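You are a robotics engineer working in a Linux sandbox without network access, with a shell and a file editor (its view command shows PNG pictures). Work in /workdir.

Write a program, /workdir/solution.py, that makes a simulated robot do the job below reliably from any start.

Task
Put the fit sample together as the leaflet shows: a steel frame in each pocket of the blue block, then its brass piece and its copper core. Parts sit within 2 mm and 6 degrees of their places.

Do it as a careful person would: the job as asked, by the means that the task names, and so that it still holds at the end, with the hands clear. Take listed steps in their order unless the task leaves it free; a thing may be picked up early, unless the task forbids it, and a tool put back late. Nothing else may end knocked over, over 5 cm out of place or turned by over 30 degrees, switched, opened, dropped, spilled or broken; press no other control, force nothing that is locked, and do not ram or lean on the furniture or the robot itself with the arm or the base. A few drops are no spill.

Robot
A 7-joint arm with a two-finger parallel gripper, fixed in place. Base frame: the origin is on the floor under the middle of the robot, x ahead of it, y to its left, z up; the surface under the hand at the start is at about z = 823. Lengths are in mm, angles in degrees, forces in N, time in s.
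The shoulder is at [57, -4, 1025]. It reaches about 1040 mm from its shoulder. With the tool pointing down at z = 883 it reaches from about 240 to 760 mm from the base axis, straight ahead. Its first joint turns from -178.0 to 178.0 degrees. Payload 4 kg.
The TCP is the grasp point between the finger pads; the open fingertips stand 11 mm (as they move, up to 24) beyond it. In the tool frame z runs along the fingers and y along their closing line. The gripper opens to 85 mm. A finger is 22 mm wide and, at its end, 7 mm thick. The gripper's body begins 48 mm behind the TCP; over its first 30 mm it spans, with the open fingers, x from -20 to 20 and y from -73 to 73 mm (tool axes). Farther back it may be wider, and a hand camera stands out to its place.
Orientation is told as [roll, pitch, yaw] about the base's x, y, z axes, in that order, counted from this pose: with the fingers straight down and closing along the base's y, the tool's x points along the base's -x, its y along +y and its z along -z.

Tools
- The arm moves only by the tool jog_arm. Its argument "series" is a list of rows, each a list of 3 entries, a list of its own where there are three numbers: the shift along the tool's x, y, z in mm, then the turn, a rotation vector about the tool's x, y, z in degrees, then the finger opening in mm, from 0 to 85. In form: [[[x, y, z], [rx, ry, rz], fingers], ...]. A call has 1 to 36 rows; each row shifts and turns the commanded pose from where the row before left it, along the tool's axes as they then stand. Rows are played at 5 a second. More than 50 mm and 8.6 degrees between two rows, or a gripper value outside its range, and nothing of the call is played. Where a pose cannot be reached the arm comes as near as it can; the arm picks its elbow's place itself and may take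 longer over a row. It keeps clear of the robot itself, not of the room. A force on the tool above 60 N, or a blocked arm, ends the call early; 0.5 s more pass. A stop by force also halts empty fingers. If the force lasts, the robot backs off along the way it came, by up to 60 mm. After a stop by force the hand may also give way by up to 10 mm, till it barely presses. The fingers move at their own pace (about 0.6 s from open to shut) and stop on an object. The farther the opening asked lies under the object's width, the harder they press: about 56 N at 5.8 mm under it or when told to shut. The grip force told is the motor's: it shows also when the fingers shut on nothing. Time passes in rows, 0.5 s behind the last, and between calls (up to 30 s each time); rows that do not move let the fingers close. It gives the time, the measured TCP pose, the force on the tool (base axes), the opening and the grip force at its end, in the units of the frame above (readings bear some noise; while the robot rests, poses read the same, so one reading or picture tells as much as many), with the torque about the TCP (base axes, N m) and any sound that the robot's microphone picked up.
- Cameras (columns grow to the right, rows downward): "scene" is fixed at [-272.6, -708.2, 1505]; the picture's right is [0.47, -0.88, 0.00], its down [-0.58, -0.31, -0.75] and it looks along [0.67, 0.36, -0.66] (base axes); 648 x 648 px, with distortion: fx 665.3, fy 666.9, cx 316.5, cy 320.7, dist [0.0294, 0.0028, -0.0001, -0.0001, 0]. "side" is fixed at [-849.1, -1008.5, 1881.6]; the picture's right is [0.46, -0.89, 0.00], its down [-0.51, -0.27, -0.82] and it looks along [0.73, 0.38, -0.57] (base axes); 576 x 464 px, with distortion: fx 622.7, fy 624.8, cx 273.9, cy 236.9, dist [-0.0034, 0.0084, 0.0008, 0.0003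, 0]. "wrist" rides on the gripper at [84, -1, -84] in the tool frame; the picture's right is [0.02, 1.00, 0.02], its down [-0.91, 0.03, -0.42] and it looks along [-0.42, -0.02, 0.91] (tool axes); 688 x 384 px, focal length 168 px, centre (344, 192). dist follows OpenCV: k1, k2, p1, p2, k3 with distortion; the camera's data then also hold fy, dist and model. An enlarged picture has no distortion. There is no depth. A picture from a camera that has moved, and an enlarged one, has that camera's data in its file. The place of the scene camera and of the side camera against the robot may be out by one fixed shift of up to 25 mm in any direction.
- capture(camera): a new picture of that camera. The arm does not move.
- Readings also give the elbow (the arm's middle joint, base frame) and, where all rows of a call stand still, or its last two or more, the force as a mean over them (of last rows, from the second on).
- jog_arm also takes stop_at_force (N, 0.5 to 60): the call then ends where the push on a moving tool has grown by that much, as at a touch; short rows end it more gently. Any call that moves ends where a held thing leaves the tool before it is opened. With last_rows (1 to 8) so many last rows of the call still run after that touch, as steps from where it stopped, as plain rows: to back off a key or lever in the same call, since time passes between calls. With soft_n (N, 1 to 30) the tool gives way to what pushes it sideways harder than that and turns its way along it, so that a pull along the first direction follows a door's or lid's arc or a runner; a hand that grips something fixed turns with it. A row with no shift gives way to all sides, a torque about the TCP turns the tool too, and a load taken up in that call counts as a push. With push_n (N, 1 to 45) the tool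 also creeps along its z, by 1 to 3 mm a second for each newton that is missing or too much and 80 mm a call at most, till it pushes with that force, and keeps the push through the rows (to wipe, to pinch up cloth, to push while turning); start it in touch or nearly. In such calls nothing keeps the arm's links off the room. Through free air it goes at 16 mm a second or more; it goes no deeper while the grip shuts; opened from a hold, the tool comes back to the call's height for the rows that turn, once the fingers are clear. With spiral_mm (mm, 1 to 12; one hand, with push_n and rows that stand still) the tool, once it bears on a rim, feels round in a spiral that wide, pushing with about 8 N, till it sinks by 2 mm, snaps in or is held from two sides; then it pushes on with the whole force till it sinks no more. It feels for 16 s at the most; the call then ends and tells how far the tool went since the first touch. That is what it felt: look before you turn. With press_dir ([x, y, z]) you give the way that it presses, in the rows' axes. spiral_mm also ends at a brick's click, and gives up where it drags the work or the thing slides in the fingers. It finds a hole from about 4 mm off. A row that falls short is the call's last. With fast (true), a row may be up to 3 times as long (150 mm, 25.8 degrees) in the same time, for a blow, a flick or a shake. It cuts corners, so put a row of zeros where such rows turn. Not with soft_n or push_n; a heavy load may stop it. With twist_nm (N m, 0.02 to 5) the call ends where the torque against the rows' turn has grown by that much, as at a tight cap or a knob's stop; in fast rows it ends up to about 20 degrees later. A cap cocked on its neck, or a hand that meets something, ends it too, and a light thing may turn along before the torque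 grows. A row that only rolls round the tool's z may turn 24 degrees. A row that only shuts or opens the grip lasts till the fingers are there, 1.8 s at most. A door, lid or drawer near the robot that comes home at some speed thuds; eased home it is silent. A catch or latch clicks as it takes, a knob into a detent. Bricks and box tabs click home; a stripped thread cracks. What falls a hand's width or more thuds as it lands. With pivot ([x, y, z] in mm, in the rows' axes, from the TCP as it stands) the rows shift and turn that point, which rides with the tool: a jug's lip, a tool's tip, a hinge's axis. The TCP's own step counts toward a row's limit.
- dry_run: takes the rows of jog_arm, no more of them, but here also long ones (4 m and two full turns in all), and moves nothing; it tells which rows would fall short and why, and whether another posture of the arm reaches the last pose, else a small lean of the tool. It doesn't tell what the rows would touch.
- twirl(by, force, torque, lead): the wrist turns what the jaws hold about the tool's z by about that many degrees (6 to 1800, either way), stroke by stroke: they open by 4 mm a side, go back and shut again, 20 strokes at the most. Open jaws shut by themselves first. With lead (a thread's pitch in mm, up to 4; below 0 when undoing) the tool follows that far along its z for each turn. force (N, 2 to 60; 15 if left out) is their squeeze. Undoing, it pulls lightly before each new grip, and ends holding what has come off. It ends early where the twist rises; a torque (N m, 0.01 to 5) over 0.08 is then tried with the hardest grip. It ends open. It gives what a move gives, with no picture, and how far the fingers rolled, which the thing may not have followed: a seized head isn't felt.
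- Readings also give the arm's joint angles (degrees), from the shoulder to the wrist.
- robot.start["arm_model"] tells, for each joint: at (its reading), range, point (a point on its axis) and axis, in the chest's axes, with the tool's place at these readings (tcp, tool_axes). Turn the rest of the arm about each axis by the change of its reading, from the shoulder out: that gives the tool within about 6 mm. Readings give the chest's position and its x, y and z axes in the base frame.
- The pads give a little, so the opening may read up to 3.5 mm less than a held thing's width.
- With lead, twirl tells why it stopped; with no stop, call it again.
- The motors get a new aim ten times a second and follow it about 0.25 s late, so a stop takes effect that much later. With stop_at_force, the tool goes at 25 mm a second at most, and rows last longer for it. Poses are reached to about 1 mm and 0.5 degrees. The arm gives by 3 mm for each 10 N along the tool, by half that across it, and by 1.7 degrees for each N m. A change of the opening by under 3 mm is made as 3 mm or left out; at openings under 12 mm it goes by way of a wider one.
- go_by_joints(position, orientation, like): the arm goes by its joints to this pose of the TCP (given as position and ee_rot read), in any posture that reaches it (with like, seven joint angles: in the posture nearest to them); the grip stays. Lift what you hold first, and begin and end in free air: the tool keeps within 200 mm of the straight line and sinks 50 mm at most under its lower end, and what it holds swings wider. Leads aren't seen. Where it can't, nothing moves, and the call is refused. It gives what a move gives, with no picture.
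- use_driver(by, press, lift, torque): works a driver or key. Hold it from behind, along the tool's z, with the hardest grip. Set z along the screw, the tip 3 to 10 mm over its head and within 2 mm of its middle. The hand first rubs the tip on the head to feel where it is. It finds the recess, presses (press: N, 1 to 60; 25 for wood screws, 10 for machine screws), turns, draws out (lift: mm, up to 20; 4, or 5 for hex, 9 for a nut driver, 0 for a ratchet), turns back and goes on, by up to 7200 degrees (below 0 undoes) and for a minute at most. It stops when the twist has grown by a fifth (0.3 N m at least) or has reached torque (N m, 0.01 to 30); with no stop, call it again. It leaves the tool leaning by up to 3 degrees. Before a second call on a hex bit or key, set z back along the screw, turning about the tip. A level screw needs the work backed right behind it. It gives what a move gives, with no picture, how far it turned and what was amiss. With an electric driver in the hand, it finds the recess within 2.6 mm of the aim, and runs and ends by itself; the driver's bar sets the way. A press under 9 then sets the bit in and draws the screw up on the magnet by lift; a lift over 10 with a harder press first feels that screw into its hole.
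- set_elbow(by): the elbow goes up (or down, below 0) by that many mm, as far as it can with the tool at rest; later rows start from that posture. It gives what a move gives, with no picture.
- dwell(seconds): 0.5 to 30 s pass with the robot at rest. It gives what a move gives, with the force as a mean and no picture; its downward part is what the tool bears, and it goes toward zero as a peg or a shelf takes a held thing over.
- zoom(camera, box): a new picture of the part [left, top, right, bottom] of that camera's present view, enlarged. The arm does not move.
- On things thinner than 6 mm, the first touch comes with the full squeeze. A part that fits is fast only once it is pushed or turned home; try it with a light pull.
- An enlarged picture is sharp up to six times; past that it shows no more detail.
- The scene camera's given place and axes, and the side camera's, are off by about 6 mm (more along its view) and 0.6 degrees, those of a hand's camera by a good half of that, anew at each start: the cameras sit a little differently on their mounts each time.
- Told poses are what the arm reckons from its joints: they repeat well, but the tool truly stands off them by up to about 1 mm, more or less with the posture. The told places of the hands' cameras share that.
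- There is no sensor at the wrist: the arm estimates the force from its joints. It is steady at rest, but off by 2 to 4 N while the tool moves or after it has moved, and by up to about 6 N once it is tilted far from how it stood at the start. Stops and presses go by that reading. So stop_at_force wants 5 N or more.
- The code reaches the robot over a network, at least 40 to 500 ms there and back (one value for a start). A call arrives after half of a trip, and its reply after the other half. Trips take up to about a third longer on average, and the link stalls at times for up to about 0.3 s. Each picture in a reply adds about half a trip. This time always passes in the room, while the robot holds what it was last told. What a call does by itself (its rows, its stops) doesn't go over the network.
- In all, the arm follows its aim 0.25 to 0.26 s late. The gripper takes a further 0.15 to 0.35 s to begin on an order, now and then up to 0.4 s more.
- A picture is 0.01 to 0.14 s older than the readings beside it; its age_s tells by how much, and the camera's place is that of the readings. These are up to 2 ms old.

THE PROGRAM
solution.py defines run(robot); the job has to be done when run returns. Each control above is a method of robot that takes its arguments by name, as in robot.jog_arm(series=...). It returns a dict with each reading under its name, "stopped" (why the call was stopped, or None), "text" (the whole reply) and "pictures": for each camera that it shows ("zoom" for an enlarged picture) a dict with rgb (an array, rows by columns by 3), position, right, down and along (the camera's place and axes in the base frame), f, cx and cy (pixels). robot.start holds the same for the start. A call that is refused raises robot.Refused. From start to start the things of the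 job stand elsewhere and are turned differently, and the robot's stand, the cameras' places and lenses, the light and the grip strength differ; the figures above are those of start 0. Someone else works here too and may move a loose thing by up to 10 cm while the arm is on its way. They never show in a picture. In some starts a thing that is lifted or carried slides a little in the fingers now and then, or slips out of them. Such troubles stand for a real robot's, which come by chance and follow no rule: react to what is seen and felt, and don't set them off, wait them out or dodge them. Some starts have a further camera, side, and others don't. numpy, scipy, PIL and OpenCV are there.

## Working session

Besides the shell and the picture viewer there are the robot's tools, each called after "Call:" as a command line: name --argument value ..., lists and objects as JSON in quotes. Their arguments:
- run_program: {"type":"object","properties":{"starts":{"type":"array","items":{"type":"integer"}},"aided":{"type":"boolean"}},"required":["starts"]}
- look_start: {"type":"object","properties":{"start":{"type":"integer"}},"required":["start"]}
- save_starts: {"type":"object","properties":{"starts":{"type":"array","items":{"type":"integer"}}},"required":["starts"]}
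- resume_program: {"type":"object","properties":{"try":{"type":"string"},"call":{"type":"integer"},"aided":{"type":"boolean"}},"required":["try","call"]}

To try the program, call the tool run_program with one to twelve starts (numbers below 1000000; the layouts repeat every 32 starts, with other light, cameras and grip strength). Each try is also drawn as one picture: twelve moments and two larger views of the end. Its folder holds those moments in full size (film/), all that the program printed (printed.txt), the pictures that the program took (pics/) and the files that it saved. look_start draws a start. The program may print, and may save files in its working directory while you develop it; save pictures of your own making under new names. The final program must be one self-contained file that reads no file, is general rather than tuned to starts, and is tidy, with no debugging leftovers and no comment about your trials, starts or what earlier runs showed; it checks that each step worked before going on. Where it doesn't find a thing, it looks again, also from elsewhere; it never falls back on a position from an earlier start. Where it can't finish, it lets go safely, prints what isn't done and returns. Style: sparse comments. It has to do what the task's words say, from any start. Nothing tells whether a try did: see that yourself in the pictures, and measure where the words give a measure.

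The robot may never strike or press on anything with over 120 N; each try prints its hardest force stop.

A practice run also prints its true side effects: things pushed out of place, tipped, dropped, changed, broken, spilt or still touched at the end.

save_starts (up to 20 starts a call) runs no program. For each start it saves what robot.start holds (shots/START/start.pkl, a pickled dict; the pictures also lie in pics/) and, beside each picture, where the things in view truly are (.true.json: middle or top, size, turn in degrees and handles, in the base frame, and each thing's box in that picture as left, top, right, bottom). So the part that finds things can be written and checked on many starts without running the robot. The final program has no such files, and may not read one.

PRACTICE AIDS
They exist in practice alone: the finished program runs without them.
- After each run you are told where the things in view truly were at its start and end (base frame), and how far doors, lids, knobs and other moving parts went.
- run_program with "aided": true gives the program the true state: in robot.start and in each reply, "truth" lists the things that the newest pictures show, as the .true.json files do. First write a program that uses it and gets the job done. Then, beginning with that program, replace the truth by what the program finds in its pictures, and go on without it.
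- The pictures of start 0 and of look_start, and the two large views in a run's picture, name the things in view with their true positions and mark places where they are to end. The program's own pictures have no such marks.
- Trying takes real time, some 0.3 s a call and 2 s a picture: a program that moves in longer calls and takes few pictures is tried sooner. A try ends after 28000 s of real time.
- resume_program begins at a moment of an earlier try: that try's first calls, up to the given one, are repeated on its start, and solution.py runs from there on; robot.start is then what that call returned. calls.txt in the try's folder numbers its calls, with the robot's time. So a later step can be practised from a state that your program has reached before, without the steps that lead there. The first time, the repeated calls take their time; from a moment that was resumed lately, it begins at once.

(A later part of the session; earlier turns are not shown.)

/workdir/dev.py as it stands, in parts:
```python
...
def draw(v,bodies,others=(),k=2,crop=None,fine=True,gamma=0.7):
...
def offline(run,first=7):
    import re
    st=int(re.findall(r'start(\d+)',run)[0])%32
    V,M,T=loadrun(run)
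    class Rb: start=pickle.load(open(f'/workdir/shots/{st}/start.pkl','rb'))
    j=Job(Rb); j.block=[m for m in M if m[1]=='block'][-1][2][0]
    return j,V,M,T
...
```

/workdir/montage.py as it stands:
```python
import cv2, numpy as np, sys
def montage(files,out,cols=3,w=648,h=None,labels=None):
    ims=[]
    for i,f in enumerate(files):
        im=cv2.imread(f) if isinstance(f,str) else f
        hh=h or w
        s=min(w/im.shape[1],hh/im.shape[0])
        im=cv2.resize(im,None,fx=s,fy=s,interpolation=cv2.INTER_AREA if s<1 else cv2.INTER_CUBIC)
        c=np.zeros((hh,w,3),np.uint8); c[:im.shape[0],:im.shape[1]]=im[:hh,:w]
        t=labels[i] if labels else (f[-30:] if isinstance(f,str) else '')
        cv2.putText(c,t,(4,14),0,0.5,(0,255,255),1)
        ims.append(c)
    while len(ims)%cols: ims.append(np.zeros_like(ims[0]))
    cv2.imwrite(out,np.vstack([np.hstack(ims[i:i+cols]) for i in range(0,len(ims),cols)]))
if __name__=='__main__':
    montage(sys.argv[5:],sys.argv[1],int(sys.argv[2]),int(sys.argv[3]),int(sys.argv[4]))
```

```bash
cd /workdir && cat src/d_find.py src/e_debug.py src/f_arm.py
```

```text
# ---------------------------------------------------------------- finding things

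def blue_slab(view, z):
    """The middle and direction of the block in a picture, taking its top to be at height z; None if it isn't there."""
    hsv = cv2.cvtColor(cv2.GaussianBlur(view.rgb, (0, 0), 0.8), cv2.COLOR_RGB2HSV)
    contours, tree = cv2.findContours(cv2.inRange(hsv, (98, 80, 35), (125, 255, 255)), cv2.RETR_CCOMP,
                                      cv2.CHAIN_APPROX_NONE)
    flat = {i: view.on_plane(c[:, 0], z)[:, :2].astype(np.float32) for i, c in enumerate(contours) if len(c) > 15}
    least, best = 1.9, None
    for i, outline in flat.items():
        middle, (a, b), angle = cv2.minAreaRect(outline)
        if a < b:
            a, b, angle = b, a, angle + 90
        if tree[0, i, 3] >= 0 or b < 20:
            continue
        pockets = sum(tree[0, j, 3] == i and 0.02 < cv2.contourArea(hole) / (a * b) < 0.2 for j, hole in flat.items())
        misfit = (3 * abs(np.log(a / 232)) + 3 * abs(np.log(a / b / 2.35)) + 0.35 * abs(pockets - 3)
                  + 2 * (1 - cv2.contourArea(outline) / (a * b)))
        if misfit < least:
            least, best = misfit, (np.append(middle, z), angle)
    trace("slab", least, best)
    return best


def meeting_point(eyes, targets):
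    across = [np.eye(3) - np.outer(ray, ray) for ray in unit(np.subtract(targets, eyes))]
    return np.linalg.solve(sum(across), sum(m @ eye for m, eye in zip(across, eyes)))


def fit_block(views, block, mount, spread, others=()):
    """Fits the block's place and size and, with it, the mount that the views share."""
    def scene(x):
        mount[:] = x[6:]
        body = replace(block.moved(x[:3], UP * x[3]), scale=block.scale + x[[4, 4, 5]])
        return [(view, body, others) for view in views]

    sigmas = [20, 20, 20, 5, 0.1, 0.1, 5, 5, 5, 0.5, 0.5, 0.5]
    return scene(fit(scene, sigmas, np.repeat(narrowing(spread), 2), np.append(np.zeros(6), mount)))[0][1]


def stereo_points(one, other, table):
    """Points on the edges of things that stand above the table."""
    cell, size, span = 1.5, (720, 560), 176
    eye, base = one.camera()[0], other.camera()[0] - one.camera()[0]
    x = unit(base) * cell
    y = np.cross(UP, x)
    middle = sum(view.on_plane(view.size / 2, table) for view in (one, other)) / 2
    origin = middle - (x * size[0] + y * size[1]) / 2
    tones, clear = zip(*[view.plan(origin, x, y, size) for view in (one, other)])
    matcher = cv2.StereoSGBM_create(-8, span, 5, 150, 900, 1, 31, 15, 30, 2, cv2.STEREO_SGBM_MODE_SGBM_3WAY)
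    padded = [np.pad(np.uint8((tone - 3.2) * 100), ((0, 0), (span, 16), (0, 0)), "edge") for tone in tones]
    shifts = matcher.compute(*padded)[:, span:-16] / 16
    slopes = [cv2.Sobel(tone, -1, 1, 0) / 8 for tone in tones]
    steepness = np.linalg.norm(slopes[0], axis=2)
    here = np.nonzero((shifts > 1) & clear[0] & (steepness > 0.03))
    there = here[0], np.round(here[1] - shifts[here]).astype(int)
    alike = np.linalg.norm(slopes[0][here] - slopes[1][there], axis=1) < 0.7 * steepness[here]
    rays = origin + np.outer(here[1], x) + np.outer(here[0], y) - eye
    points = eye + rays / (1 + shifts[here][:, None] * cell / np.linalg.norm(base))
    return points[alike & (there[1] >= 0) & clear[1][there]]


def on_edges(views, points):
    """Those of the points that fall on an edge in most views."""
    shown, edged = np.zeros((2, len(points)))
    for view in views:
        edges = cv2.dilate(np.abs(edge_field(view.tone)), np.ones((3, 3))) > 0.3
        pixels = view.project(points)
        inside = view.shows(pixels)
        shown += inside
        edged[inside] += edges[tuple(np.round(pixels[inside]).astype(int).T[::-1])]
    return points[edged > 0.7 * shown]


def solid_points(rows, middle, cell=6):
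    """The stereo points around a spot on the table that rows of views agree on."""
    origin = middle - (125 * cell, 125 * cell, 0)
    votes, found = np.zeros((250, 250, 56), np.uint8), []
    for pair in [pair for row in rows for pair in zip(row, row[1:])]:
        points = stereo_points(*pair, middle[2])
        found.append(points[((points >= origin) & (points < origin + cell * np.array(votes.shape))).all(1)])
        hits = np.zeros_like(votes)
        hits[tuple(((found[-1] - origin) // cell).astype(int).T)] = 1
        votes += ndimage.maximum_filter(hits, 3)
    points = on_edges(sum(rows, []), np.vstack(found))
    cells, index = np.unique(((points - origin) // cell).astype(int), return_index=True, axis=0)
    return points[index[votes[tuple(cells.T)] >= 2]]


def in_company(points, radius, least):
    return points[KDTree(points).query_ball_point(points, radius, return_length=True) >= least]


def edge_field(tone):
    """Edges as complex numbers with twice the angle of their normals."""
    dx, dy = [cv2.Scharr(tone, -1, *order, scale=1 / 32) for order in ((1, 0), (0, 1))]
    xx, yy, xy = [cv2.transform(product, np.ones((1, 3))) for product in (dx * dx, dy * dy, dx * dy)]
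    return (xx - yy + 2j * xy) / (xx + yy + cv2.GaussianBlur(xx + yy, (0, 0), 2) / 2 + 0.03 ** 2)


def blend(views, measure, origin, steps, size):
    """The mean of a measure of the views' tones on a level grid; views from straight above count most."""
    total, count = 0, 0.3
    rows, columns = np.indices(size[::-1], np.float32, sparse=True)
    for view in views:
        tone, clear = view.plan(origin, steps[:, 0], steps[:, 1], size)
        x, y, z = np.linalg.solve(steps, view.camera()[0] - origin).tolist()
        weight = clear / (1 + ((columns - x) ** 2 + (rows - y) ** 2) / z ** 2) ** 2
        total, count = total + measure(tone) * weight, count + weight
    return total / count


def top_faces(edges, shape, scale, count=4):
    """The best places of a shape's top face in an edge plan: score, column, row and turn."""
    points, directions = shape.coarse
    top = (points[:, 2] > 0) & (np.abs(directions[:, 2]) < 0.5)
    reach = int(shape.radius * scale) + 3
    offsets, planes = np.arange(-reach, reach + 1), np.stack([edges.real, edges.imag]) / (np.abs(edges) + 0.25)
    best, turns = np.zeros((2, *edges.shape), np.float32)
    for angle in np.linspace(0, 360 / shape.symmetry, int(shape.radius * 4 / shape.symmetry) + 1, endpoint=False):
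        p, d = scale * points[top] @ spin(angle).T, directions[top] @ spin(angle).T
        kernel = np.einsum("n,ni,nj->ij", -(d[:, 0] + 1j * d[:, 1]) ** 2 / len(p),
                           *[np.maximum(1 - np.abs(offsets - p[:, [i]]), 0) for i in (1, 0)])
        score = cv2.filter2D(planes[0], -1, kernel.real) + cv2.filter2D(planes[1], -1, kernel.imag)
        turns[score > best] = angle
        best = np.maximum(best, score)
    for _ in range(count):
        _, score, _, (column, row) = cv2.minMaxLoc(best)
        yield score, column, row, float(turns[row, column])
        cv2.circle(best, (column, row), int(20 * scale), 0, -1)


def best_fit(views, body, turns, shifts, others=(), tries=5, **freedom):
    """Tries a body in all the given attitudes and shifts, and refines the likeliest; gives its support and pose."""
    cell, scores = 1.3, np.zeros((len(turns), len(shifts)))
    for view in views:
        shrink = 1 / (cell * view.density(body.p))
        offsets = np.round((view.project(body.p + shifts) - view.project(body.p)) * shrink).astype(int)
        reach = np.abs(offsets).max()
        edges = edge_field(cv2.resize(view.tone, None, fx=2 * shrink, fy=2 * shrink, interpolation=cv2.INTER_AREA))
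        edges = ndimage.gaussian_filter(edges, 2)[::2, ::2]
        windows = sliding_window_view(np.pad(edges / (np.abs(edges) + 0.3), reach + 1), (2 * reach + 1,) * 2)
        for score, R in zip(scores, turns):
            _, pixels, normals = view.visible(replace(body, R=R), [edges[::2] for edges in body.shape.coarse])
            columns, rows = np.round(pixels * shrink + 0.75).astype(int).T
            match = np.tensordot((normals @ (1, -1j)) ** 2, windows[rows, columns], 1).real / (len(rows) + 10)
            score += match[offsets[:, 1] + reach, offsets[:, 0] + reach]
    guesses = [replace(body, p=body.p + shifts[scores[i].argmax()], R=turns[i]) for i in np.argsort(-scores.max(1))]
    fits = [refine(views, guess, others, spread=2, **freedom) for guess in guesses[:tries]]
    return max(((support(views, seen, others), seen) for seen in fits), key=first)


def attitudes(shape, leans, step=11):
    """Axes for a shape at each of the leans, in every direction and roll."""
    period = 360 / shape.symmetry
    rolls = np.arange(0, period, period / (2 * round(period / step / 2)))
    return [spin(heading) @ turn((0, lean, 0)) @ spin(roll) for lean in leans for roll in rolls
            for heading in np.arange(0, 180 if lean == 90 else 360, step / max(np.sin(np.radians(lean)), 0.01))]


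def lattice(*reaches, step=1.5):
    return np.array(list(itertools.product(*[np.arange(-reach, reach + 0.1, step) for reach in reaches])))


def tints(tones):
    """Red against green, and green against blue."""
    return -np.diff(np.log(np.exp(tones) - 17))


def tint_of(views, body):
    points = body.world(body.shape.bulk)
    return np.median(np.vstack([np.zeros((1, 2))] + [tints(view.tones(points)) for view in views]), axis=0)


def likeness(tint, level):
    return np.exp(-0.5 * (((tint - TINTS[level]) / TINT_SPREADS[level]) ** 2).sum(-1))


def nearest_views(views, point, count=5):
    seeing = [view for view in views if view.shows(view.project(point), 20)] or views
    return sorted(seeing, key=lambda view: np.linalg.norm(view.camera()[0] - point))[:count]


class Relief:
    """A height map of the table with all that stands on it, widened by a margin."""
    CELL, SIZE = 1.5, 1100

    def __init__(self, middle, bodies, clutter, margin):
        self.origin = middle[:2] - self.CELL * self.SIZE / 2
        coarse = np.full((self.SIZE // 4,) * 2, middle[2], np.float32)
        np.maximum.at(coarse, tuple(self.cells(clutter).T[::-1] // 4), clutter[:, 2] + 2 * margin)
        disc = cv2.getStructuringElement(cv2.MORPH_ELLIPSE, (3 + 2 * int(margin / 2),) * 2)
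        coarse = cv2.morphologyEx(cv2.dilate(coarse, disc), cv2.MORPH_CLOSE, np.ones((5, 5)))
        self.heights = cv2.resize(coarse, None, fx=4, fy=4, interpolation=cv2.INTER_NEAREST)
        rim = repeated([(margin, 0)], 8)
        for body in bodies:
            outline = cv2.convexHull(self.cells((body.corners()[:, None, :2] + rim).reshape(-1, 2)))
            under = cv2.fillConvexPoly(np.zeros(self.heights.shape, np.uint8), outline, 1) > 0
            self.heights[under] = np.maximum(self.heights[under], body.top)

    def cells(self, points):
        return np.clip(np.round((points[:, :2] - self.origin) / self.CELL), 0, self.SIZE - 1).astype(np.int32)

    def under(self, points):
        return self.heights[tuple(self.cells(points).T[::-1])]

    def headroom(self, points):
        """How far the points can sink before one of them touches."""
        return float((points[:, 2] - self.under(points)).min())


import pickle as _pickle
_LOG = []
_TRACE = []
np.set_printoptions(precision=2, suppress=True, linewidth=200, legacy="1.25")


def trace(*a):
    def short(x):
        if isinstance(x, dict) and "joint angles" in x:
            known = ("stopped", "text", "clock", "position", "ee_rot", "contact_force", "ft_torque", "grip_width", "grasp_force", "joint angles", "elbow", "chest position", "chest axes", "pictures", "truth", "joints allow a turn about the tool's z of")
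            return f"t{x['clock']} F{x['contact_force']} T{x['ft_torque']} w{x['grip_width']} g{x['grasp_force']} q{[round(q) for q in x['joint angles']]} {x['stopped'] or ''} { {k: v for k, v in x.items() if k not in known} or ''}"
        return "%.2f" % x if isinstance(x, float) else str(x)
    _TRACE.append(" ".join(map(short, a)))


def keep(reply, arm):
    _LOG.append(dict(reply, name=str(len(_LOG)), pose=arm.reading, mount=arm.mount.copy()))
    trace("picture", len(_LOG) - 1)


_MARKS = []


def mark(tag, *bodies):
    names = {id(s): n for n, s in dict(SHAPES, block=BLOCK).items()}
    _MARKS.append((len(_LOG) - 1, tag, [(names[id(b.shape)], b.p, b.R, b.scale) for b in bodies if b is not None]))


def dump():
    _pickle.dump(_LOG, open("log.pkl", "wb"))
    _pickle.dump(_MARKS, open("marks.pkl", "wb"))
    open("trace.txt", "w").write("\n".join(_TRACE) + "\n")


# ---------------------------------------------------------------- the arm

def pose_of(reading):
    return np.array(reading["position"], float), Rotation.from_euler("xyz", reading["ee_rot"], True).as_matrix() @ TOOL_DOWN


def attitude(heading, tilt=0.0):
    """Tool axes with the hand camera toward the heading and the fingers swung that way by the tilt."""
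    return spin(heading + 180) @ turn((0, tilt, 0)) @ TOOL_DOWN


def heading_of(R):
    return bearing(R[:, 1]) + 90


def raised(pose, by):
    return pose[0] + UP * by, pose[1]


class Arm:
    def __init__(self, robot):
        self.robot, self.reading, self.stopped = robot, robot.start, None
        self.aim, self.opening = self.pose, min(85.0, robot.start["grip_width"])
        self.mount = np.zeros(6)
        picture = robot.start["pictures"]["wrist"]
        p, R = self.pose
        self.lens = dict(picture, position=R.T @ (picture["position"] - p),
                         **{k: R.T @ picture[k] for k in ("right", "down", "along")})
        model = robot.start["arm_model"]
        joints = np.array(model["point"] + [model["tcp"]]) @ robot.start["chest axes"] + robot.start["chest position"]
        self.shoulder = np.append(joints[0, :2], joints[1, 2])
        self.links = np.linalg.norm(np.diff(joints[[1, 3, 5, 7]], axis=0), axis=1)

    @property
    def pose(self):
        return pose_of(self.reading)

    @property
    def width(self):
        return self.reading["grip_width"]

    def azimuth(self, p):
        return bearing(p - self.shoulder)

    def posture(self, pose):
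        """Joint angles for a pose with the elbow straight up; None where it is out of reach."""
        p, R = pose
        upper, fore, hand = self.links
        wrist = p - hand * R[:, 2] - self.shoulder
        d = np.linalg.norm(wrist)
        if not upper - fore < d < upper + fore:
            return None
        lift = np.degrees(np.arccos(wrist[2] / d) - np.arccos((upper ** 2 + d ** 2 - fore ** 2) / (2 * upper * d)))
        elbow = np.degrees(np.arccos((d ** 2 - upper ** 2 - fore ** 2) / (2 * upper * fore)))
        forearm = spin(bearing(wrist)) @ turn((0, lift + elbow, 0))
        roll, bend, twist = Rotation.from_matrix(forearm.T @ R @ spin(180)).as_euler("ZYZ", True)
        if abs(roll) > 100:
            roll, bend, twist = wrap(roll + 180), -bend, wrap(twist + 180)
        return np.array([bearing(wrist), lift, 0, elbow, -roll, bend, -twist])

    def pose_at(self, joints):
        base, lift, _, elbow, roll, bend, twist = joints
        upper, fore = [spin(base) @ turn((0, angle, 0)) for angle in (lift, lift + elbow)]
        R = fore @ Rotation.from_euler("ZYZ", (-roll, bend, 180 - twist), True).as_matrix()
        return self.shoulder + self.links @ [upper[:, 2], fore[:, 2], R[:, 2]], R

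    def reaches(self, pose):
        q = self.posture(pose)
        return q is not None and q[1] > 4 and 17 < q[3] < 141 and abs(q[5]) < 111 and abs(q[6]) < 160

    def steers(self, low, high):
        """Whether the tool can be jogged between two poses without straightening the wrist."""
        if not (self.reaches(low) and self.reaches(high)):
            return False
        bends = self.posture(low)[5], self.posture(high)[5]
        return min(bends) > 13 or max(bends) < -13

    def strain(self, pose):
        """A cost that grows toward awkward postures."""
        q = np.abs(self.posture(pose))
        return q[6] / 12 + max(0, q[6] - 110) / 3 + max(0, 32 - q[3]) + max(0, 25 - q[5]) / 2

    def within_reach(self, pose):
        """The pose, slid toward or away from the robot and leant outward as far as the arm needs."""
        outward, across, _ = spin(self.azimuth(pose[0])).T
        changes = sorted(itertools.product(range(-400, 401, 15), range(0, 61, 6)), key=lambda c: abs(c[0]) + 9 * c[1])
        for by, lean in changes:
            other = pose[0] + outward * by, turn(-across * lean) @ pose[1]
            if self.reaches(other):
                return other
        raise Trouble("a viewpoint is out of reach")

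    def vantage(self, target, heading, tilt, z):
        """A pose at height z from which the camera sees the target clear of the fingers."""
        R = attitude(heading, tilt)
        sight, lens = attitude(heading, tilt - 12)[:, 2], R @ self.lens["position"]
        return self.within_reach((target - lens + sight * (z + lens[2] - target[2]) / sight[2], R))

    def path(self, goal, step):
        (p, R), rotation = self.aim, turn_of(goal[1] @ self.aim[1].T)
        n = int(max(np.linalg.norm(goal[0] - p) / step, np.linalg.norm(rotation) / 8)) + 1
        return [(p + t * (goal[0] - p), turn(t * rotation) @ R) for t in np.arange(1, n + 1) / n]

    def sweep(self, stops):
        """The poses that the tool passes when it goes by the joints from stop to stop."""
        postures = [np.array(self.reading["joint angles"]) if q is None else q for q in map(self.posture, stops)]
        for start, end in zip(postures, postures[1:]):
            steps = np.abs(end - start) @ (0.8, 0.6, 0, 0.5, 0.3, 0.3, 0.1)
            yield from map(self.pose_at, np.linspace(start, end, int(steps) + 3)[1:])

    def rows(self, poses):
        return [[(a[1].T @ (b[0] - a[0])).tolist(), turn_of(a[1].T @ b[1]).tolist(), float(self.opening)]
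                for a, b in zip([self.aim] + poses, poses)]

    def arrived(self, reply, goal):
        """Takes in the reply to a move; false where it was stopped or fell short."""
        self.reading, self.stopped = reply, reply["stopped"]
        trace("move", goal[0], self.pose[0] - goal[0], self.error(goal)[1], reply)
        if self.stopped or max(self.error(goal)) > 1.5:
            self.reading = self.robot.dwell(seconds=0.5)
            trace("dwell", goal[0], self.pose[0] - goal[0], self.error(goal)[1], self.reading)
        shift, angle = self.error(goal)
        self.aim = goal if not self.stopped and shift < 1.5 and angle < 0.7 else self.pose
        return not self.stopped and shift < 6 and angle < 3

    def follow(self, poses, **options):
        trace("jog", len(poses), options)
        return all(self.arrived(self.robot.jog_arm(series=self.rows(piece), **options), piece[-1])
                   for piece in (poses[i:i + 36] for i in range(0, len(poses), 36)))

    def feel_in(self, force):
        """Bears down and feels round until what the tool holds sinks in."""
        self.follow([self.aim] * 4, push_n=force, spiral_mm=3, press_dir=(-self.aim[1][2]).tolist())
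        self.aim = self.pose

    def error(self, goal):
        p, R = self.pose
        return np.linalg.norm(goal[0] - p), np.linalg.norm(turn_of(goal[1] @ R.T))

    def move(self, goal, step=15, **options):
        return self.follow(self.path(goal, step), **options)

    def swing(self, pose, splits=2):
        """Goes to a pose through free air by the joints, ending with the elbow up."""
        angles = Rotation.from_matrix(pose[1] @ TOOL_DOWN).as_euler("xyz", True)
        try:
            reply = self.robot.go_by_joints(position=pose[0].tolist(), orientation=angles.tolist(),
                                            like=self.posture(pose).tolist())
        except self.robot.Refused as refusal:
            trace("refused", refusal)
            passed = list(self.sweep([self.pose, pose]))
            halves = passed[(len(passed) - 1) // 2], pose
            return all(self.swing(half, splits - 1) for half in halves) if splits else self.move(pose)
        return self.arrived(reply, pose)

    def settle(self, goal, tries=3):
        """Steers by the measured pose until the tool stands at the goal."""
        for _ in range(tries):
            p, R = self.pose
            if np.linalg.norm((goal[0] - p) * (1, 1, 0.4)) < 0.4 and self.error(goal)[1] < 0.4:
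                break
            self.aim = p, R
            self.follow(self.path(raised(goal, 1.5), 15) + [goal])

    def grip(self, opening):
        if abs(np.clip(opening, 0, 85) - self.opening) > 1.5:
            self.opening = np.clip(opening, 0, 85)
            self.follow([self.aim] * 2)

    def camera(self):
        p, R = self.pose
        return dict(self.lens, position=p + R @ self.lens["position"],
                    **{k: R @ self.lens[k] for k in ("right", "down", "along")})

    def look(self, points=None, margin=8.0):
        """An enlarged picture from the hand camera that takes in the points, or else all ahead of the fingers."""
        whole = View(self.camera(), self.mount)
        if points is None:
            tips = whole.project(self.pose[0] + self.pose[1] @ (0, 0, 11))
            box = (whole.centre[0], 0), (whole.centre[0], tips[1])
        else:
            pixels, spare = whole.project(points), margin * whole.density(points.mean(0))
            box = np.clip([pixels.min(0) - spare, pixels.max(0) + spare], 0, whole.size)
        size = whole.size * np.clip((np.subtract(box[1], box[0]) / whole.size).max(), 1 / 6, 1)
        corner = np.clip(np.mean(box, 0) - size / 2, 0, whole.size - size)
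        reply = self.robot.zoom(camera="wrist", box=[int(v) for v in (*corner, *(corner + size))])
        keep(reply, self)
        return View(reply["pictures"]["zoom"], self.mount, finger_boxes(self.pose, self.width))
```

```bash
cd /workdir && cat src/g_scene.py; cat build.py; cat t14.py; cat ed.py; cat chaos.py; cat summ.py
```

```text
# ---------------------------------------------------------------- the workplace

class Bench:
    def __init__(self, robot):
        self.robot, self.arm = robot, Arm(robot)
        self.block = self.clutter = self.wood = self.held = self.in_hand = None
        self.parts, self.last_seen, self.seated, self.first_views = {}, {}, set(), []

    @property
    def table(self):
        return self.block.top - BLOCK_TOP * self.block.scale[2]

    @property
    def middle(self):
        return np.append(self.block.p[:2], self.table)

    def sight_block(self, z):
        arm = self.arm
        for picture in self.robot.start["pictures"].values():
            slab = blue_slab(View(picture), z - 325)
            if slab and 250 < np.linalg.norm((slab[0] - arm.shoulder)[:2]) < 900:
                yield slab[0]
        for azimuth in (-40, 0, 40, -80, 80):
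            yield np.append((arm.shoulder + 520 * spin(azimuth)[:, 0])[:2], z - 325)

    def find_block(self):
        arm = self.arm
        z = arm.pose[0][2] + 50
        arm.move(raised(arm.aim, 50))
        for place in self.sight_block(z):
            views, slabs = [], []
            for side in (-60, 60):
                arm.swing(arm.vantage(place, arm.azimuth(place) + side, 35, z))
                views.append(arm.look())
                slabs.append(blue_slab(views[-1], place[2]))
            if all(slabs):
                place = meeting_point([view.camera()[0] for view in views], [slab[0] for slab in slabs])
                views = self.measure_block(place, slabs[0][1])
                if support(views, self.block) > 0.45:
                    return views
        raise Trouble("the blue block was not found")

    def measure_block(self, place, direction):
        arm, views = self.arm, []
        for side, tilt in ((90, 40), (105, 5), (0, 5), (-105, 5), (-90, 40)):
            arm.swing(arm.vantage(place, arm.azimuth(place) + side, tilt, place[2] + 250))
            views.append(arm.look(Body(BLOCK, place, spin(direction), np.ones(3)).corners(), 25))
        fits = []
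        for way in (0, 180):
            arm.mount[:] = 0
            guess = Body(BLOCK, place, spin(direction + way), np.array([0.96, 0.96, 1]))
            block = fit_block(views, guess, arm.mount, 7)
            fits.append((support(views, block), block, arm.mount.copy()))
        trace("ways", place, [(f[0], f[1].p, f[1].scale) for f in fits])
        _, self.block, arm.mount[:] = max(fits, key=first)
        trace("block", self.block.p, self.block.scale, arm.mount, self.table, support(views, self.block))
        mark("block", self.block)
        return views

    def calibrate(self, views):
        """Adds close views of the block, which tell a shift of the camera from a turn."""
        for side, tilt in ((0, 30), (70, 20), (115, 0), (0, -10), (-115, 0), (-70, 20)):
            if self.face(self.block.p, side, tilt, 70):
                views = views + [self.arm.look(self.block.corners())]
        self.block = fit_block(views, self.block, self.arm.mount, 2.5, list(self.parts.values()))
        self.parts = {name: body.moved(UP * (self.table - body.foot)) for name, body in self.parts.items()}
        trace("block", self.block.p, self.block.scale, self.arm.mount, self.table, support(views, self.block))
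        mark("block", self.block)

    def face(self, target, side, tilt, height):
        """Brings the camera to bear on a target from one side; false where there is no room for that."""
        arm, relief = self.arm, self.relief(8)
        for z in target[2] + height + np.arange(0, 160, 20):
            pose = arm.vantage(target, arm.azimuth(target) + side, tilt, z)
            if relief.headroom(self.outline_at(pose)) > 20:
                self.travel(pose)
                return True
        return False

    def survey(self):
        """Pictures the whole workplace, and finds the loose parts and all else that stands there."""
        arm, rows = self.arm, []
        radius, azimuth = np.linalg.norm((self.block.p - arm.shoulder)[:2]), arm.azimuth(self.block.p)
        for way, outward, tilt, count in ((1, -200, 0, 8), (-1, -90, 14, 8), (1, 50, 28, 9)):
            rows.append([])
            for heading in azimuth + way * np.linspace(-1, 1, count) * bearing((radius, 500)):
                R = attitude(heading, tilt)
                p = arm.shoulder + (radius + outward) * spin(heading)[:, 0] - R @ arm.lens["position"]
                self.travel(arm.within_reach((np.append(p[:2], self.table + 330), R)))
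                rows[-1].append(arm.look())
        return self.read_survey(rows)

    def read_survey(self, rows):
        views = sum(rows, [])
        self.first_views = self.first_views or views
        self.wood = tint_of(views, replace(self.block, scale=np.array([3, 4, 0.1])))
        self.parts = {name: body for name, body in self.parts.items() if body.lean > 1 or body.foot > self.table + 5}
        self.spot_standing(views, PLACES.keys() - self.parts, self.block.p, WORKPLACE)
        points = solid_points(rows, self.middle)
        self.solid = points
        bare = Relief(self.middle, self.bodies(), points[:0], 12).under(points) < self.table + 1
        self.clutter = in_company(in_company(points[bare & (points[:, 2] > self.table + 25)], 25, 10), 50, 25)
        return views

    def floor_plan(self, middle, extent, cell):
        """A grid on the table along the block: its origin, its steps and its size."""
        size, steps = tuple(int(length / cell) for length in extent), self.block.R * cell
        return np.append((middle - steps[:, :2] @ size / 2)[:2], self.table), steps, size

    def has_room(self, body):
        points = body.world(np.vstack([body.shape.coarse[0], body.shape.bulk]))
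        return all(other.shape.distance(other.local(points)).min() > -2.5 for other in self.bodies())

    def spot_standing(self, views, names, middle, extent, cell=1.25):
        """Notes where those of the named parts are that stand upright on the table."""
        (origin, steps, size), scale, matches = self.floor_plan(middle, extent, cell), self.block.scale, []
        for level in {PLACES[name][0] for name in names}:
            height = HEIGHTS[level] * scale[2]
            edges = blend(views, edge_field, origin + UP * (height - 0.4), steps, size)
            for name in set(names) & set(NAMES[level]):
                for score, column, row, angle in top_faces(edges, SHAPES[name], scale[0] / cell):
                    p = origin + steps @ (column, row, 0) + UP * height / 2
                    body = Body(SHAPES[name], p, self.block.R @ spin(angle), scale)
                    colour = likeness(tint_of(nearest_views(views, p), body) - self.wood, level)
                    matches.append((score * min(1, 0.5 + colour), name, body))
        for score, name, body in sorted(matches, key=lambda match: -match[0]):
            apart = all(np.linalg.norm((other.p - body.p)[:2]) > 12 for other in self.bodies())
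            if score > 0.3 and name not in self.parts and apart and self.has_room(body):
                near = nearest_views(views, body.p)
                body = refine(near, body, self.bodies(), spread=1.5)
                trace("spot", name, score, support(near, body, self.bodies()), body.p)
                if support(near, body, self.bodies()) > 0.2:
                    self.parts[name] = body

    def patches(self, views, name, middle, extent, cell=2.5):
        """Places that have taken on the colour of a part since the first survey, the likeliest first."""
        (origin, steps, size), level = self.floor_plan(middle, extent, cell), PLACES[name][0]
        layers = origin + np.outer(range(4, 90, 10), UP)
        now, before = [np.stack([blend(some, lambda tone: likeness(tints(tone) - self.wood, level), layer, steps, size)
                                 for layer in layers]) for some in (views, self.first_views)]
        grid = (layers[:, None] + np.indices(size).T.reshape(-1, 2) @ steps[:, :2].T).reshape(-1, 3)
        alike = [body.moved(UP * 20) for other, body in self.parts.items() if PLACES[other][0] == level]
        known = Relief(self.middle, alike, self.clutter[self.clutter[:, 2] > self.table + 75], 4)
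        fresh = np.maximum(now - 0.7 * before, 0.3 * now) * (known.under(grid) < grid[:, 2]).reshape(now.shape)
        blur = SHAPES[name].radius / cell / 2.5
        score = ndimage.gaussian_filter(fresh, (0.7, blur, blur), mode="constant").ravel()
        score /= 1 + (np.linalg.norm((grid - middle)[:, :2], axis=1) / extent[0] * 2.5) ** 2
        for _ in range(3):
            p = grid[score.argmax()]
            trace("patch", score.max(), p)
            yield p
            score[np.linalg.norm((grid - p)[:, :2], axis=1) < 35] = 0

    def identify(self, name, place):
        """Looks closely at a place from several sides; true if the part is there, in whatever attitude."""
        body, others = Body(SHAPES[name], place, np.eye(3), self.block.scale), self.bodies()
        views = [self.arm.look(place + lattice(50, 50, 25, step=50))
                 for side, tilt in ((-100, 25), (0, 30), (0, -5), (100, 25)) if self.face(place, side, tilt, 110)]
        reach = 9 + 1.5 * int(body.shape.radius / 3)
        borne, seen = 0, None
        for leans in ((0, 90), range(11, 85, 11)):
            if views and (borne < 0.55 or 4 < seen.lean < 86):
                borne, seen = max((borne, seen), best_fit(
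                    views, body, attitudes(body.shape, leans), lattice(reach, reach, 18), others, shift=(3, 3, 3),
                    rotation=(5, 5, 5)), key=first)
        trace("found", name, borne, seen and (seen.p, seen.lean, seen.foot - self.table, self.has_room(seen)))
        mark("found", seen)
        if borne < 0.42 or not self.has_room(seen):
            return False
        self.parts[name] = seen.upright() if seen.lean < 3 else seen
        self.clutter = self.clutter[seen.shape.distance(seen.local(self.clutter)) > 12]
        return True

    def search(self, name):
        """Looks for a part around the place where it was last, and then everywhere."""
        def found_in(views, middle, extent):
            if name not in self.parts:
                self.spot_standing(views, [name], middle, extent)
            standing = [self.parts.pop(name).p] if name in self.parts else []
            return any(self.identify(name, p)
                       for p in itertools.chain(standing, self.patches(views, name, middle, extent)))

        if name in self.last_seen:
            place = np.append(self.last_seen[name][:2], self.table)
            around = np.array([(-60, -130), (-60, 0), (-60, 130), (70, 130), (70, 0), (70, -130)])
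            views = [self.arm.look() for offset in around @ spin(self.arm.azimuth(place))[:, :2].T
                     if self.face(place + offset, 0, 10, 220)]
            if views and found_in(views, place, (480, 480)):
                return True
        return found_in(self.survey(), self.block.p, WORKPLACE)

    def bodies(self, without=None):
        tabs = Body(BOX, self.middle + 5 * UP, self.block.R, np.array([13.8, 1.2, 0.6]) * self.block.scale)
        return [tabs, self.block] + [body for name, body in self.parts.items() if name != without]

    def relief(self, margin, without=None):
        clutter = self.clutter[self.clutter[:, 2] > self.table + (45 if margin < 5 else 0)]
        return Relief(self.middle, self.bodies(without), clutter, margin)

    def outline_at(self, pose):
        """Points on the hand and on what it holds, or else on the gap between its fingers."""
        width = self.arm.width
        load = self.in_hand.carried(ORIGIN, pose) if self.held else box(
            pose, (-11, 11), (-width / 2, width / 2), (0, tip_reach(width)))
        return np.vstack([hand_at(pose, width), load.world(load.shape.coarse[0])])

    def travel(self, goal):
        """Goes to a pose in free air, over whatever stands between."""
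        arm = self.arm
        stops = [goal] if self.clutter is None else self.way_to(goal)
        for stop in stops:
            arrived = arm.swing(stop)
            self.check_held()
            if not arrived:
                raise Trouble("the arm was stopped on its way")

    def way_to(self, goal):
        """Stops that lead up, across and down to a pose."""
        arm, bare, wide = self.arm, self.relief(0), self.relief(4)

        def clear(stops, relief, gap):
            return all(relief.headroom(self.outline_at(pose)) >= gap for pose in arm.sweep(stops))

        def ladder(pose, z):
            rungs = np.linspace(0, z - pose[0][2], max(0, int(np.ceil((z - pose[0][2]) / 70))) + 1)[1:]
            return [pose] + [arm.within_reach(raised(pose, rise)) for rise in rungs]

        for z in min(arm.pose[0][2], goal[0][2]) + np.arange(0, 400, 20):
            up, down = ladder(arm.pose, z), ladder(goal, z)
            if clear([up[-1], down[-1]], wide, 13) and all(
                    clear(leg, bare, min(5, bare.headroom(self.outline_at(leg[0])) - 2)) for leg in (up, down)):
                return up[1:] + down[::-1]
        raise Trouble("there is no free way for the hand")

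    def lose(self, name):
        self.last_seen[name] = self.parts.pop(name).p
        raise Trouble(f"the {name} is not where it should be")

    def let_go(self):
        name, body = self.held, self.in_hand.carried(ORIGIN, self.arm.pose)
        self.parts[name], self.held = body.upright() if body.lean < 6 else body, None
        return name

    def check_held(self):
        if self.held and self.arm.width < 7:
            self.lose(self.let_go())


import sys,glob,re,dis,builtins,types,ast
mode=sys.argv[1] if len(sys.argv)>1 else 'dev'
files=sorted(glob.glob('/workdir/src/*.py'))
if mode=='final': files=[f for f in files if 'debug' not in f]
elif mode!='dev': files.append(f'/workdir/{mode}.py')
s=''.join(open(f).read() for f in files)
if mode=='final':
    s=s.replace('        finally:\n            dump()\n','')
    s=re.sub(r'(?m)^ *(trace\(|keep\(reply|mark\(|self\.solid = ).*\n','',s)
m=types.ModuleType('sol'); sys.modules['sol']=m; code=compile(s,'solution.py','exec'); exec(code,m.__dict__)
used=set()
def walk(c):
    for i in dis.get_instructions(c):
        if i.opname.startswith('LOAD_') and isinstance(i.argval,str): used.add(i.argval)
        if i.opname=='LOAD_GLOBAL' and i.argval not in m.__dict__ and not hasattr(builtins,i.argval): print('UNDEFINED',i.argval,c.co_name)
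    for k in c.co_consts:
        if isinstance(k,types.CodeType): walk(k)
walk(code)
tree=ast.parse(s)
defs={n.name for n in ast.walk(tree) if isinstance(n,(ast.FunctionDef,ast.ClassDef))}
stored={n.attr for n in ast.walk(tree) if isinstance(n,ast.Attribute) and isinstance(n.ctx,ast.Store)}|{n.id for n in ast.walk(tree) if isinstance(n,ast.Name) and isinstance(n.ctx,ast.Store)}
for n in ast.walk(tree):
    if isinstance(n,ast.Attribute) and isinstance(n.value,ast.Name) and n.value.id in('self','arm') and n.attr not in defs|stored: print('NO ATTR',n.attr,n.lineno)
print('unused',[n for n in defs|{k for k in m.__dict__ if not k.startswith('_')} if n not in used and not n.startswith('__') and n!='run'])
if mode=='final': print('long',[i+1 for i,l in enumerate(s.splitlines()) if len(l)>120])
open('/workdir/solution.py','w').write(s); print(len(s.splitlines()),'lines')
import pickle,numpy as np
np.set_printoptions(precision=2,suppress=True,linewidth=200)
O=pickle.load(open('my/hs.pkl','rb'))
bads=[lambda r,l=l:r[3]>l[0] or r[4]>l[1] for l in ((2.5,3),(5,7))]
print('oracle',[sum(all(bad(r) for r in A) for *_,s,A in O if s==k) for bad in bads for k in (0,1)])
for col in (0,1):
    for w in (0,.5,1,2):
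      for pen in (.02,.05,.08):
        e=np.zeros((2,2),int)
        for run,i,n,s,A in O:
            sc=A[:,col]+w*A[:,2]-np.r_[0,.01,[pen]*(len(A)-2)]
            for k,bad in enumerate(bads): e[k,s]+=bad(A[sc.argmax()])
        print(col,w,pen,e.ravel(),end=' | ')
      print()
for col in (0,1,2): print(np.sort([A[0,col] for *_,s,A in O if not s])[[0,1,2,5,10,20,40,60]])
def sub(f,a,b,n=1):
    f='/workdir/src/'+f; s=open(f).read(); assert s.count(a)>=1,(f,a); open(f,'w').write(s.replace(a,b,n))
def between(f,a,b,new):
    f='/workdir/src/'+f; s=open(f).read(); i=s.index(a); j=s.index(b,i) if b else len(s); open(f,'w').write(s[:i]+new+s[j:])
A,B,C,D,F,G,H='a_geom.py','b_model.py','c_fit.py','d_find.py','f_arm.py','g_scene.py','h_job.py'


_deliver = Job.deliver


def _chaotic(self, name):
    if not hasattr(self, "rng"):
        self.rng = np.random.default_rng(int(abs(self.block.p[0]) * 1000))
        self.victims = set(self.rng.choice(NAMES[2], 2, replace=False)) | {self.rng.choice(NAMES[1]), self.rng.choice(NAMES[0])}
    rng, arm = self.rng, self.arm
    if name in self.victims:
        self.victims.remove(name)
        for _ in range(200):
            t = min(1, rng.uniform(0, 1.25))
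            p = arm.pose[0] * (1 - t) + t * self.goal(name, self.in_hand).p + rng.normal(0, 12, 3)
            p[2] = self.table
            pose = self.clear_over((p, attitude(arm.azimuth(p) + rng.uniform(-100, 100), rng.choice([0, 20, 60, 70]))), rng.uniform(10, 25))
            if arm.steers(pose, raised(pose, 80)) and pose[0][2] < self.table + 135:
                break
        self.travel(pose)
        trace("chaos", name, pose[0] - self.middle, self.in_hand.carried(ORIGIN, pose).lean)
        arm.grip(arm.width + 12)
        arm.move(raised(pose, 60))
        arm.grip(0)
        self.check_held()
    return _deliver(self, name)


Job.deliver = _chaotic
import sys,glob,re,numpy as np
for d in sorted(glob.glob(f'runs/{sys.argv[1]}*'),key=lambda d:int(re.findall(r'start(\d+)',d)[0])):
    try: L=open(d+'/trace.txt').read().splitlines()
    except OSError: print(d,'no trace'); continue
    nums=lambda l:[float(x) for x in re.findall(r'-?\d+\.?\d*',l)]
    lo={k:min([nums(l)[-1] for l in L if l.startswith(k) and nums(l)[-1]>.3] or [0]) for k in ('inspect','held','confirm','block')}
    print(d,lo,'confirmed',sum(l.startswith('confirm') for l in L))
    name=''
    for i,l in enumerate(L):
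        if l.startswith('====='): name=l[6:]
        odd=l.startswith(('TROUBLE','refused','stage','found','press','chaos')) or (l.startswith('held') and (max(map(abs,nums(l)[:6]))>1.8 or nums(l)[-1]<.5))
        if l.startswith('move'):
            tail=re.sub(r"\{'mean force': [^}]*\}",'',l.split('q[')[1].split(']',1)[1]).strip()
            if tail: odd=True; l=l[:40]+' '+re.search(r'F\[.*?\]',l).group(0)+' '+tail
        if odd: print('   ',i,name,':',l[:190])
```

```bash
cd /workdir && cat t12.py t13.py dev.py; python t14.py; ls runs | head -80; df -h . | tail -1
```

```text
from dev import *
names={id(s):n for n,s in SHAPES.items()}
rng=np.random.default_rng(1); out=[]
for run in sys.argv[2:]:
    j,V,M,T=offline(run); last=None; wood=tint_of(V[7:32], replace(j.block, scale=np.array([3, 4, 0.1])))
    L=pickle.load(open(f'/workdir/runs/{run}/log.pkl','rb'))
    for i,tag,bs in M:
        if tag=='inspect': last=(i,bs[0])
        if tag!='held' or last is None or i-last[0]>2: continue
        v=V[i]; n=names[id(bs[0].shape)]; axes=v.pose[1]
        ref=last[1].carried(V[last[0]].pose,ORIGIN); ref=ref.moved((0,-ref.p[1],0)).carried(ORIGIN,v.pose)
        if n not in v.truth or np.linalg.norm(ref.p-v.truth[n]['centre'])>3 or abs(ref.lean-min(v.truth[n]['tilt'],180-v.truth[n]['tilt']))>2: continue
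        if ref.lean<45 and rng.random()>({'square core':1,'hexagon core':.4,'oblong core':.5}.get(n,.04)): continue
        for slid in (0,1):
            body=ref.moved(axes@np.array([rng.uniform(-5,5),0,rng.uniform(-13,0)])*slid,axes[:,1]*rng.uniform(-15,15)*slid*(rng.random()<.3))
            fr=dict(shift=(2, 1, 2), rotation=(1, 4, 1), axes=axes)
            fits=[refine([v],body,spread=sp,**fr) for sp in (.8,2.5)]
            sight = unit(body.p - v.camera()[0])
            turns = [turn(axes[:, 1] * swing) @ body.R @ spin(roll) for swing in range(-40, 41, 5) for roll in ((0, 30) if body.shape.symmetry == 6 else (0,))]
            shifts = np.outer(lattice(24, step=1), np.cross(sight, axes[:, 1]))
            fits+=[best_fit([v], body.moved(sight * depth), turns, shifts, tries=2, **fr)[1] for depth in range(-12, 25, 4)]
            out.append((run,i,n,slid,(L[i]['pictures']['zoom'],v.mount,v.pose,v.reading['grip_width'],wood),[(f.p,f.R,f.scale) for f in [ref,body]+fits]))
pickle.dump(out,open(sys.argv[1],'wb'))
from dev import *
O=pickle.load(open('my/h1.pkl','rb'))+pickle.load(open('my/h2.pkl','rb')); print(len(O))
def hull(v,b): return cv2.fillConvexPoly(np.zeros(v.rgb.shape[:2],np.uint8),cv2.convexHull(v.project(b.corners()).astype(np.int32)),1)>0
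R=[]; ims=[]
for run,i,n,s,(pic,mount,pose,w,wood),B in O:
    v=View(pic,mount,finger_boxes(pose,w)); ref,body,*fits=[Body(SHAPES[n],*b) for b in B]
    m=np.minimum(1,4*likeness(tints(v.tone)-wood,PLACES[n][0]))
    clear=~np.any([hull(v,f) for f in v.fingers],0); A=[]
    if not s and 'core' in n: ims.append(np.hstack([v.rgb[:,200:-200,::-1],np.uint8(255*m*(.5+.5*clear))[:,200:-200,None].repeat(3,2)]))
    for f in fits:
        w=v.pull(f,f.shape.coarse,.5)[3]; h=hull(v,f)&clear
        A.append((w.sum()/(len(w)+5),np.minimum(1,w/.5).sum()/(len(w)+2),m[h].sum()/(h.sum()+m[clear&~h].sum()+1),np.linalg.norm(f.p-ref.p),np.linalg.norm(turn_of(f.R@ref.R.T)),np.linalg.norm(f.p-body.p),np.linalg.norm(turn_of(f.R@body.R.T)),(f.p-body.p)@pose[1][:,2]))
    R.append((run,i,n,s,np.array(A)))
pickle.dump(R,open('my/hs.pkl','wb')); montage(ims[::2][:35],'my/m.png',7,216,144)
import glob,pickle,time,sys,os
for _f in sorted(glob.glob('/workdir/src/[a-y]_*.py')): exec(compile(open(_f).read(),_f,'exec'))
from montage import montage
np.set_printoptions(precision=2,suppress=True,linewidth=200)
TRUTH=pickle.load(open('/workdir/my/truth.pkl','rb'))
def pose_of_(r): return np.array(r['position']),Rotation.from_euler('xyz',r['ee_rot'],degrees=True).as_matrix()@TOOL_DOWN
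def load(run,mount):
    out=[]
    for r in pickle.load(open(f'/workdir/runs/{run}/log.pkl','rb')):
        if r['name']=='start': continue
        v=View(list(r['pictures'].values())[0],mount,finger_boxes(pose_of_(r['pose']),r['pose']['grip_width'])); v.name=r['name']; v.pose=pose_of_(r['pose']); v.reading=r['pose']; out.append(v)
    return out
def draw(v,bodies,others=(),k=2,crop=None,fine=True,gamma=0.7):
    im=cv2.resize((255*(v.rgb[...,::-1]/255.)**gamma).astype('u1'),None,fx=k,fy=k,interpolation=cv2.INTER_CUBIC)
    for b,col in zip(bodies,itertools.cycle([(0,0,255),(0,255,0),(255,0,255),(255,255,0)])):
        _,px,_=v.visible(b,b.shape.fine if fine else b.shape.coarse,[o for o in (*bodies,*others) if o is not b])
        for q in px: cv2.circle(im,tuple((((q+.5)*k-.5)*16).astype(int)),12,col,-1,cv2.LINE_AA,4)
    if crop:
        c=(v.project(bodies[0].p)*k).astype(int); r=int(crop*v.density(bodies[0].p)*k)
        im=cv2.getRectSubPix(im,(2*r,2*r),(float(c[0]),float(c[1])))
    return im
TRACE=_TRACE
def loadrun(run):
    L=pickle.load(open(f'/workdir/runs/{run}/log.pkl','rb')); M=pickle.load(open(f'/workdir/runs/{run}/marks.pkl','rb'))
    mount=L[-1]['mount'].copy(); V=[]; T={}
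    for r in L:
        v=View(r['pictures']['zoom'],mount,finger_boxes(pose_of_(r['pose']),r['pose']['grip_width'])); v.pose=pose_of_(r['pose']); v.reading=r['pose']; v.truth={t['name']:t for t in r.get('truth',[])}; V.append(v)
        for n,t in v.truth.items(): T.setdefault(n,t)
    S=dict(SHAPES,block=BLOCK)
    M=[(i,tag,[Body(S[n],p,R,sc) for n,p,R,sc in bs]) for i,tag,bs in M]
    return V,M,T
def offline(run,first=7):
    import re
    st=int(re.findall(r'start(\d+)',run)[0])%32
    V,M,T=loadrun(run)
    class Rb: start=pickle.load(open(f'/workdir/shots/{st}/start.pkl','rb'))
    j=Job(Rb); j.block=[m for m in M if m[1]=='block'][-1][2][0]
    return j,V,M,T
def show_map(j,out,margin=2,extra=None):
    r=j.relief(margin); im=cv2.applyColorMap(np.clip((r.heights-j.table)*1.2,0,255).astype('u1'),cv2.COLORMAP_TURBO)
    for P in extra or []:
        for c in r.cells(P): im[c[1],c[0]]=255
    im=im[150:-150,150:-150][::-1]
    if out: cv2.imwrite(out,im)
    return im
oracle [1, 5, 0, 2]
0 0 0.02 [32 32  8 12] | 0 0 0.05 [17 26  2 10] | 0 0 0.08 [ 5 24  0 11] | 
0 0.5 0.02 [31 31  8  9] | 0 0.5 0.05 [18 23  3  6] | 0 0.5 0.08 [ 5 22  1  6] | 
0 1 0.02 [32 28  8  9] | 0 1 0.05 [19 21  4  7] | 0 1 0.08 [ 6 21  2  7] | 
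0 2 0.02 [35 30  9 11] | 0 2 0.05 [19 24  4  9] | 0 2 0.08 [ 7 23  3  9] | 
1 0 0.02 [19 31  6 16] | 1 0 0.05 [ 4 25  1 13] | 1 0 0.08 [ 2 24  0 13] | 
1 0.5 0.02 [18 28  6 12] | 1 0.5 0.05 [ 5 24  2  8] | 1 0.5 0.08 [ 2 22  0  8] | 
1 1 0.02 [19 24  6 11] | 1 1 0.05 [ 5 18  2  7] | 1 1 0.08 [ 2 17  0  7] | 
1 2 0.02 [26 27 11 10] | 1 2 0.05 [ 7 22  4  8] | 1 2 0.08 [ 4 21  2  8] | 
[0.67 0.7  0.7  0.73 0.75 0.77 0.8  0.81]
[0.86 0.87 0.87 0.89 0.9  0.91 0.93 0.94]
[0.34 0.34 0.36 0.42 0.51 0.54 0.67 0.75]
003_start0
004_start23
005_start1
006_start0
006_start1
006_start2
006_start4
007_start0
007_start1
007_start12
007_start2
007_start3
007_start4
008_start15
009_start15
010_start15
011_start0
011_start1
011_start22
012_start0
012_start1
012_start12
012_start18
012_start2
012_start22
012_start23
012_start28
012_start3
012_start5
012_start7
012_start9
013_start15
014_start15
015_start0
015_start1
015_start12
015_start18
015_start2
015_start22
015_start28
015_start3
016_start0
016_start12
016_start18
016_start22
016_start28
016_start3
017_start15
017_start2
017_start4
017_start7
018_start15
018_start2
018_start4
019_start37
019_start38
019_start39
019_start40
019_start41
019_start42
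019_start43
019_start45
019_start46
019_start48
019_start49
019_start51
/dev/vda        252G  6.7G   75G   9% /
```

```bash
cd /workdir && for s in 37 46 41; do grep -E "^confirm|^=====" runs/019_start$s/trace.txt | tail -16; done; cat > t15.py <<'E'
from dev import *
ims=[]
for run in ('019_start37','019_start46'):
    j,V,M,T=offline(run)
    cs=[m for m in M if m[1]=='confirm'][-9:]
    for i,tag,bs in cs[2::3]:
        ims.append(draw(V[i],bs,k=1,fine=False))
montage(ims,'my/m.png',3,688,384)
E
python t15.py
```

```text
confirm [ 0.19  0.11 -0.29] 0.80
===== square core
confirm [ 0.   -0.11  0.93] 0.72
===== hexagon core
confirm [0.03 0.05 0.78] 0.72
===== oblong core
confirm [0.12 0.11 0.72] 0.85
confirm [ 0.1   0.04 -0.1 ] 0.75
confirm [-0.08  0.02  0.33] 0.82
confirm [-0.05 -0.04  3.71] 0.73
confirm [ 0.01 -0.01 -0.22] 0.82
confirm [-0.05  0.06  0.08] 0.80
confirm [-0.02  0.01  0.8 ] 0.65
confirm [ 0.06  0.07 -1.58] 0.70
confirm [-0.05  0.05  0.34] 0.66
confirm [0.05 0.03 2.67] 0.76
confirm [-0.04 -0.03 -0.04] 0.72
===== square core
confirm [-0.12 -0.1   0.77] 0.81
===== hexagon core
confirm [-0.1  -0.14  0.67] 0.80
===== oblong core
confirm [ 0.01 -0.11 -0.24] 0.87
confirm [ 0.08 -0.1   0.03] 0.90
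confirm [-0.14  0.09  0.39] 0.83
confirm [-0.08  0.03  1.88] 0.75
confirm [-0.21  0.02  0.76] 0.87
confirm [-0.17 -0.04  0.8 ] 0.86
confirm [-0.11 -0.02  3.49] 0.74
confirm [-0.01  0.13 -0.15] 0.86
confirm [ 0.13 -0.03  0.86] 0.90
confirm [ 0.03 -0.03  1.21] 0.84
===== square core
===== square core
confirm [ 0.04 -0.13  0.12] 0.79
===== hexagon core
confirm [0.02 0.01 0.81] 0.76
===== oblong core
confirm [-0.01 -0.05 -0.21] 0.82
confirm [-0.12 -0.12  0.49] 0.75
confirm [-0.08 -0.09  0.17] 0.81
confirm [-0.1  -0.15 -0.12] 0.67
confirm [-0.03  0.11 -0.09] 0.80
confirm [ 0.07  0.15 -0.62] 0.79
confirm [ 0.05  0.08 -0.64] 0.72
confirm [ 0.04  0.05 -0.04] 0.80
confirm [-0.03 -0.03 -0.04] 0.86
confirm [0.04 0.04 0.13] 0.77
```

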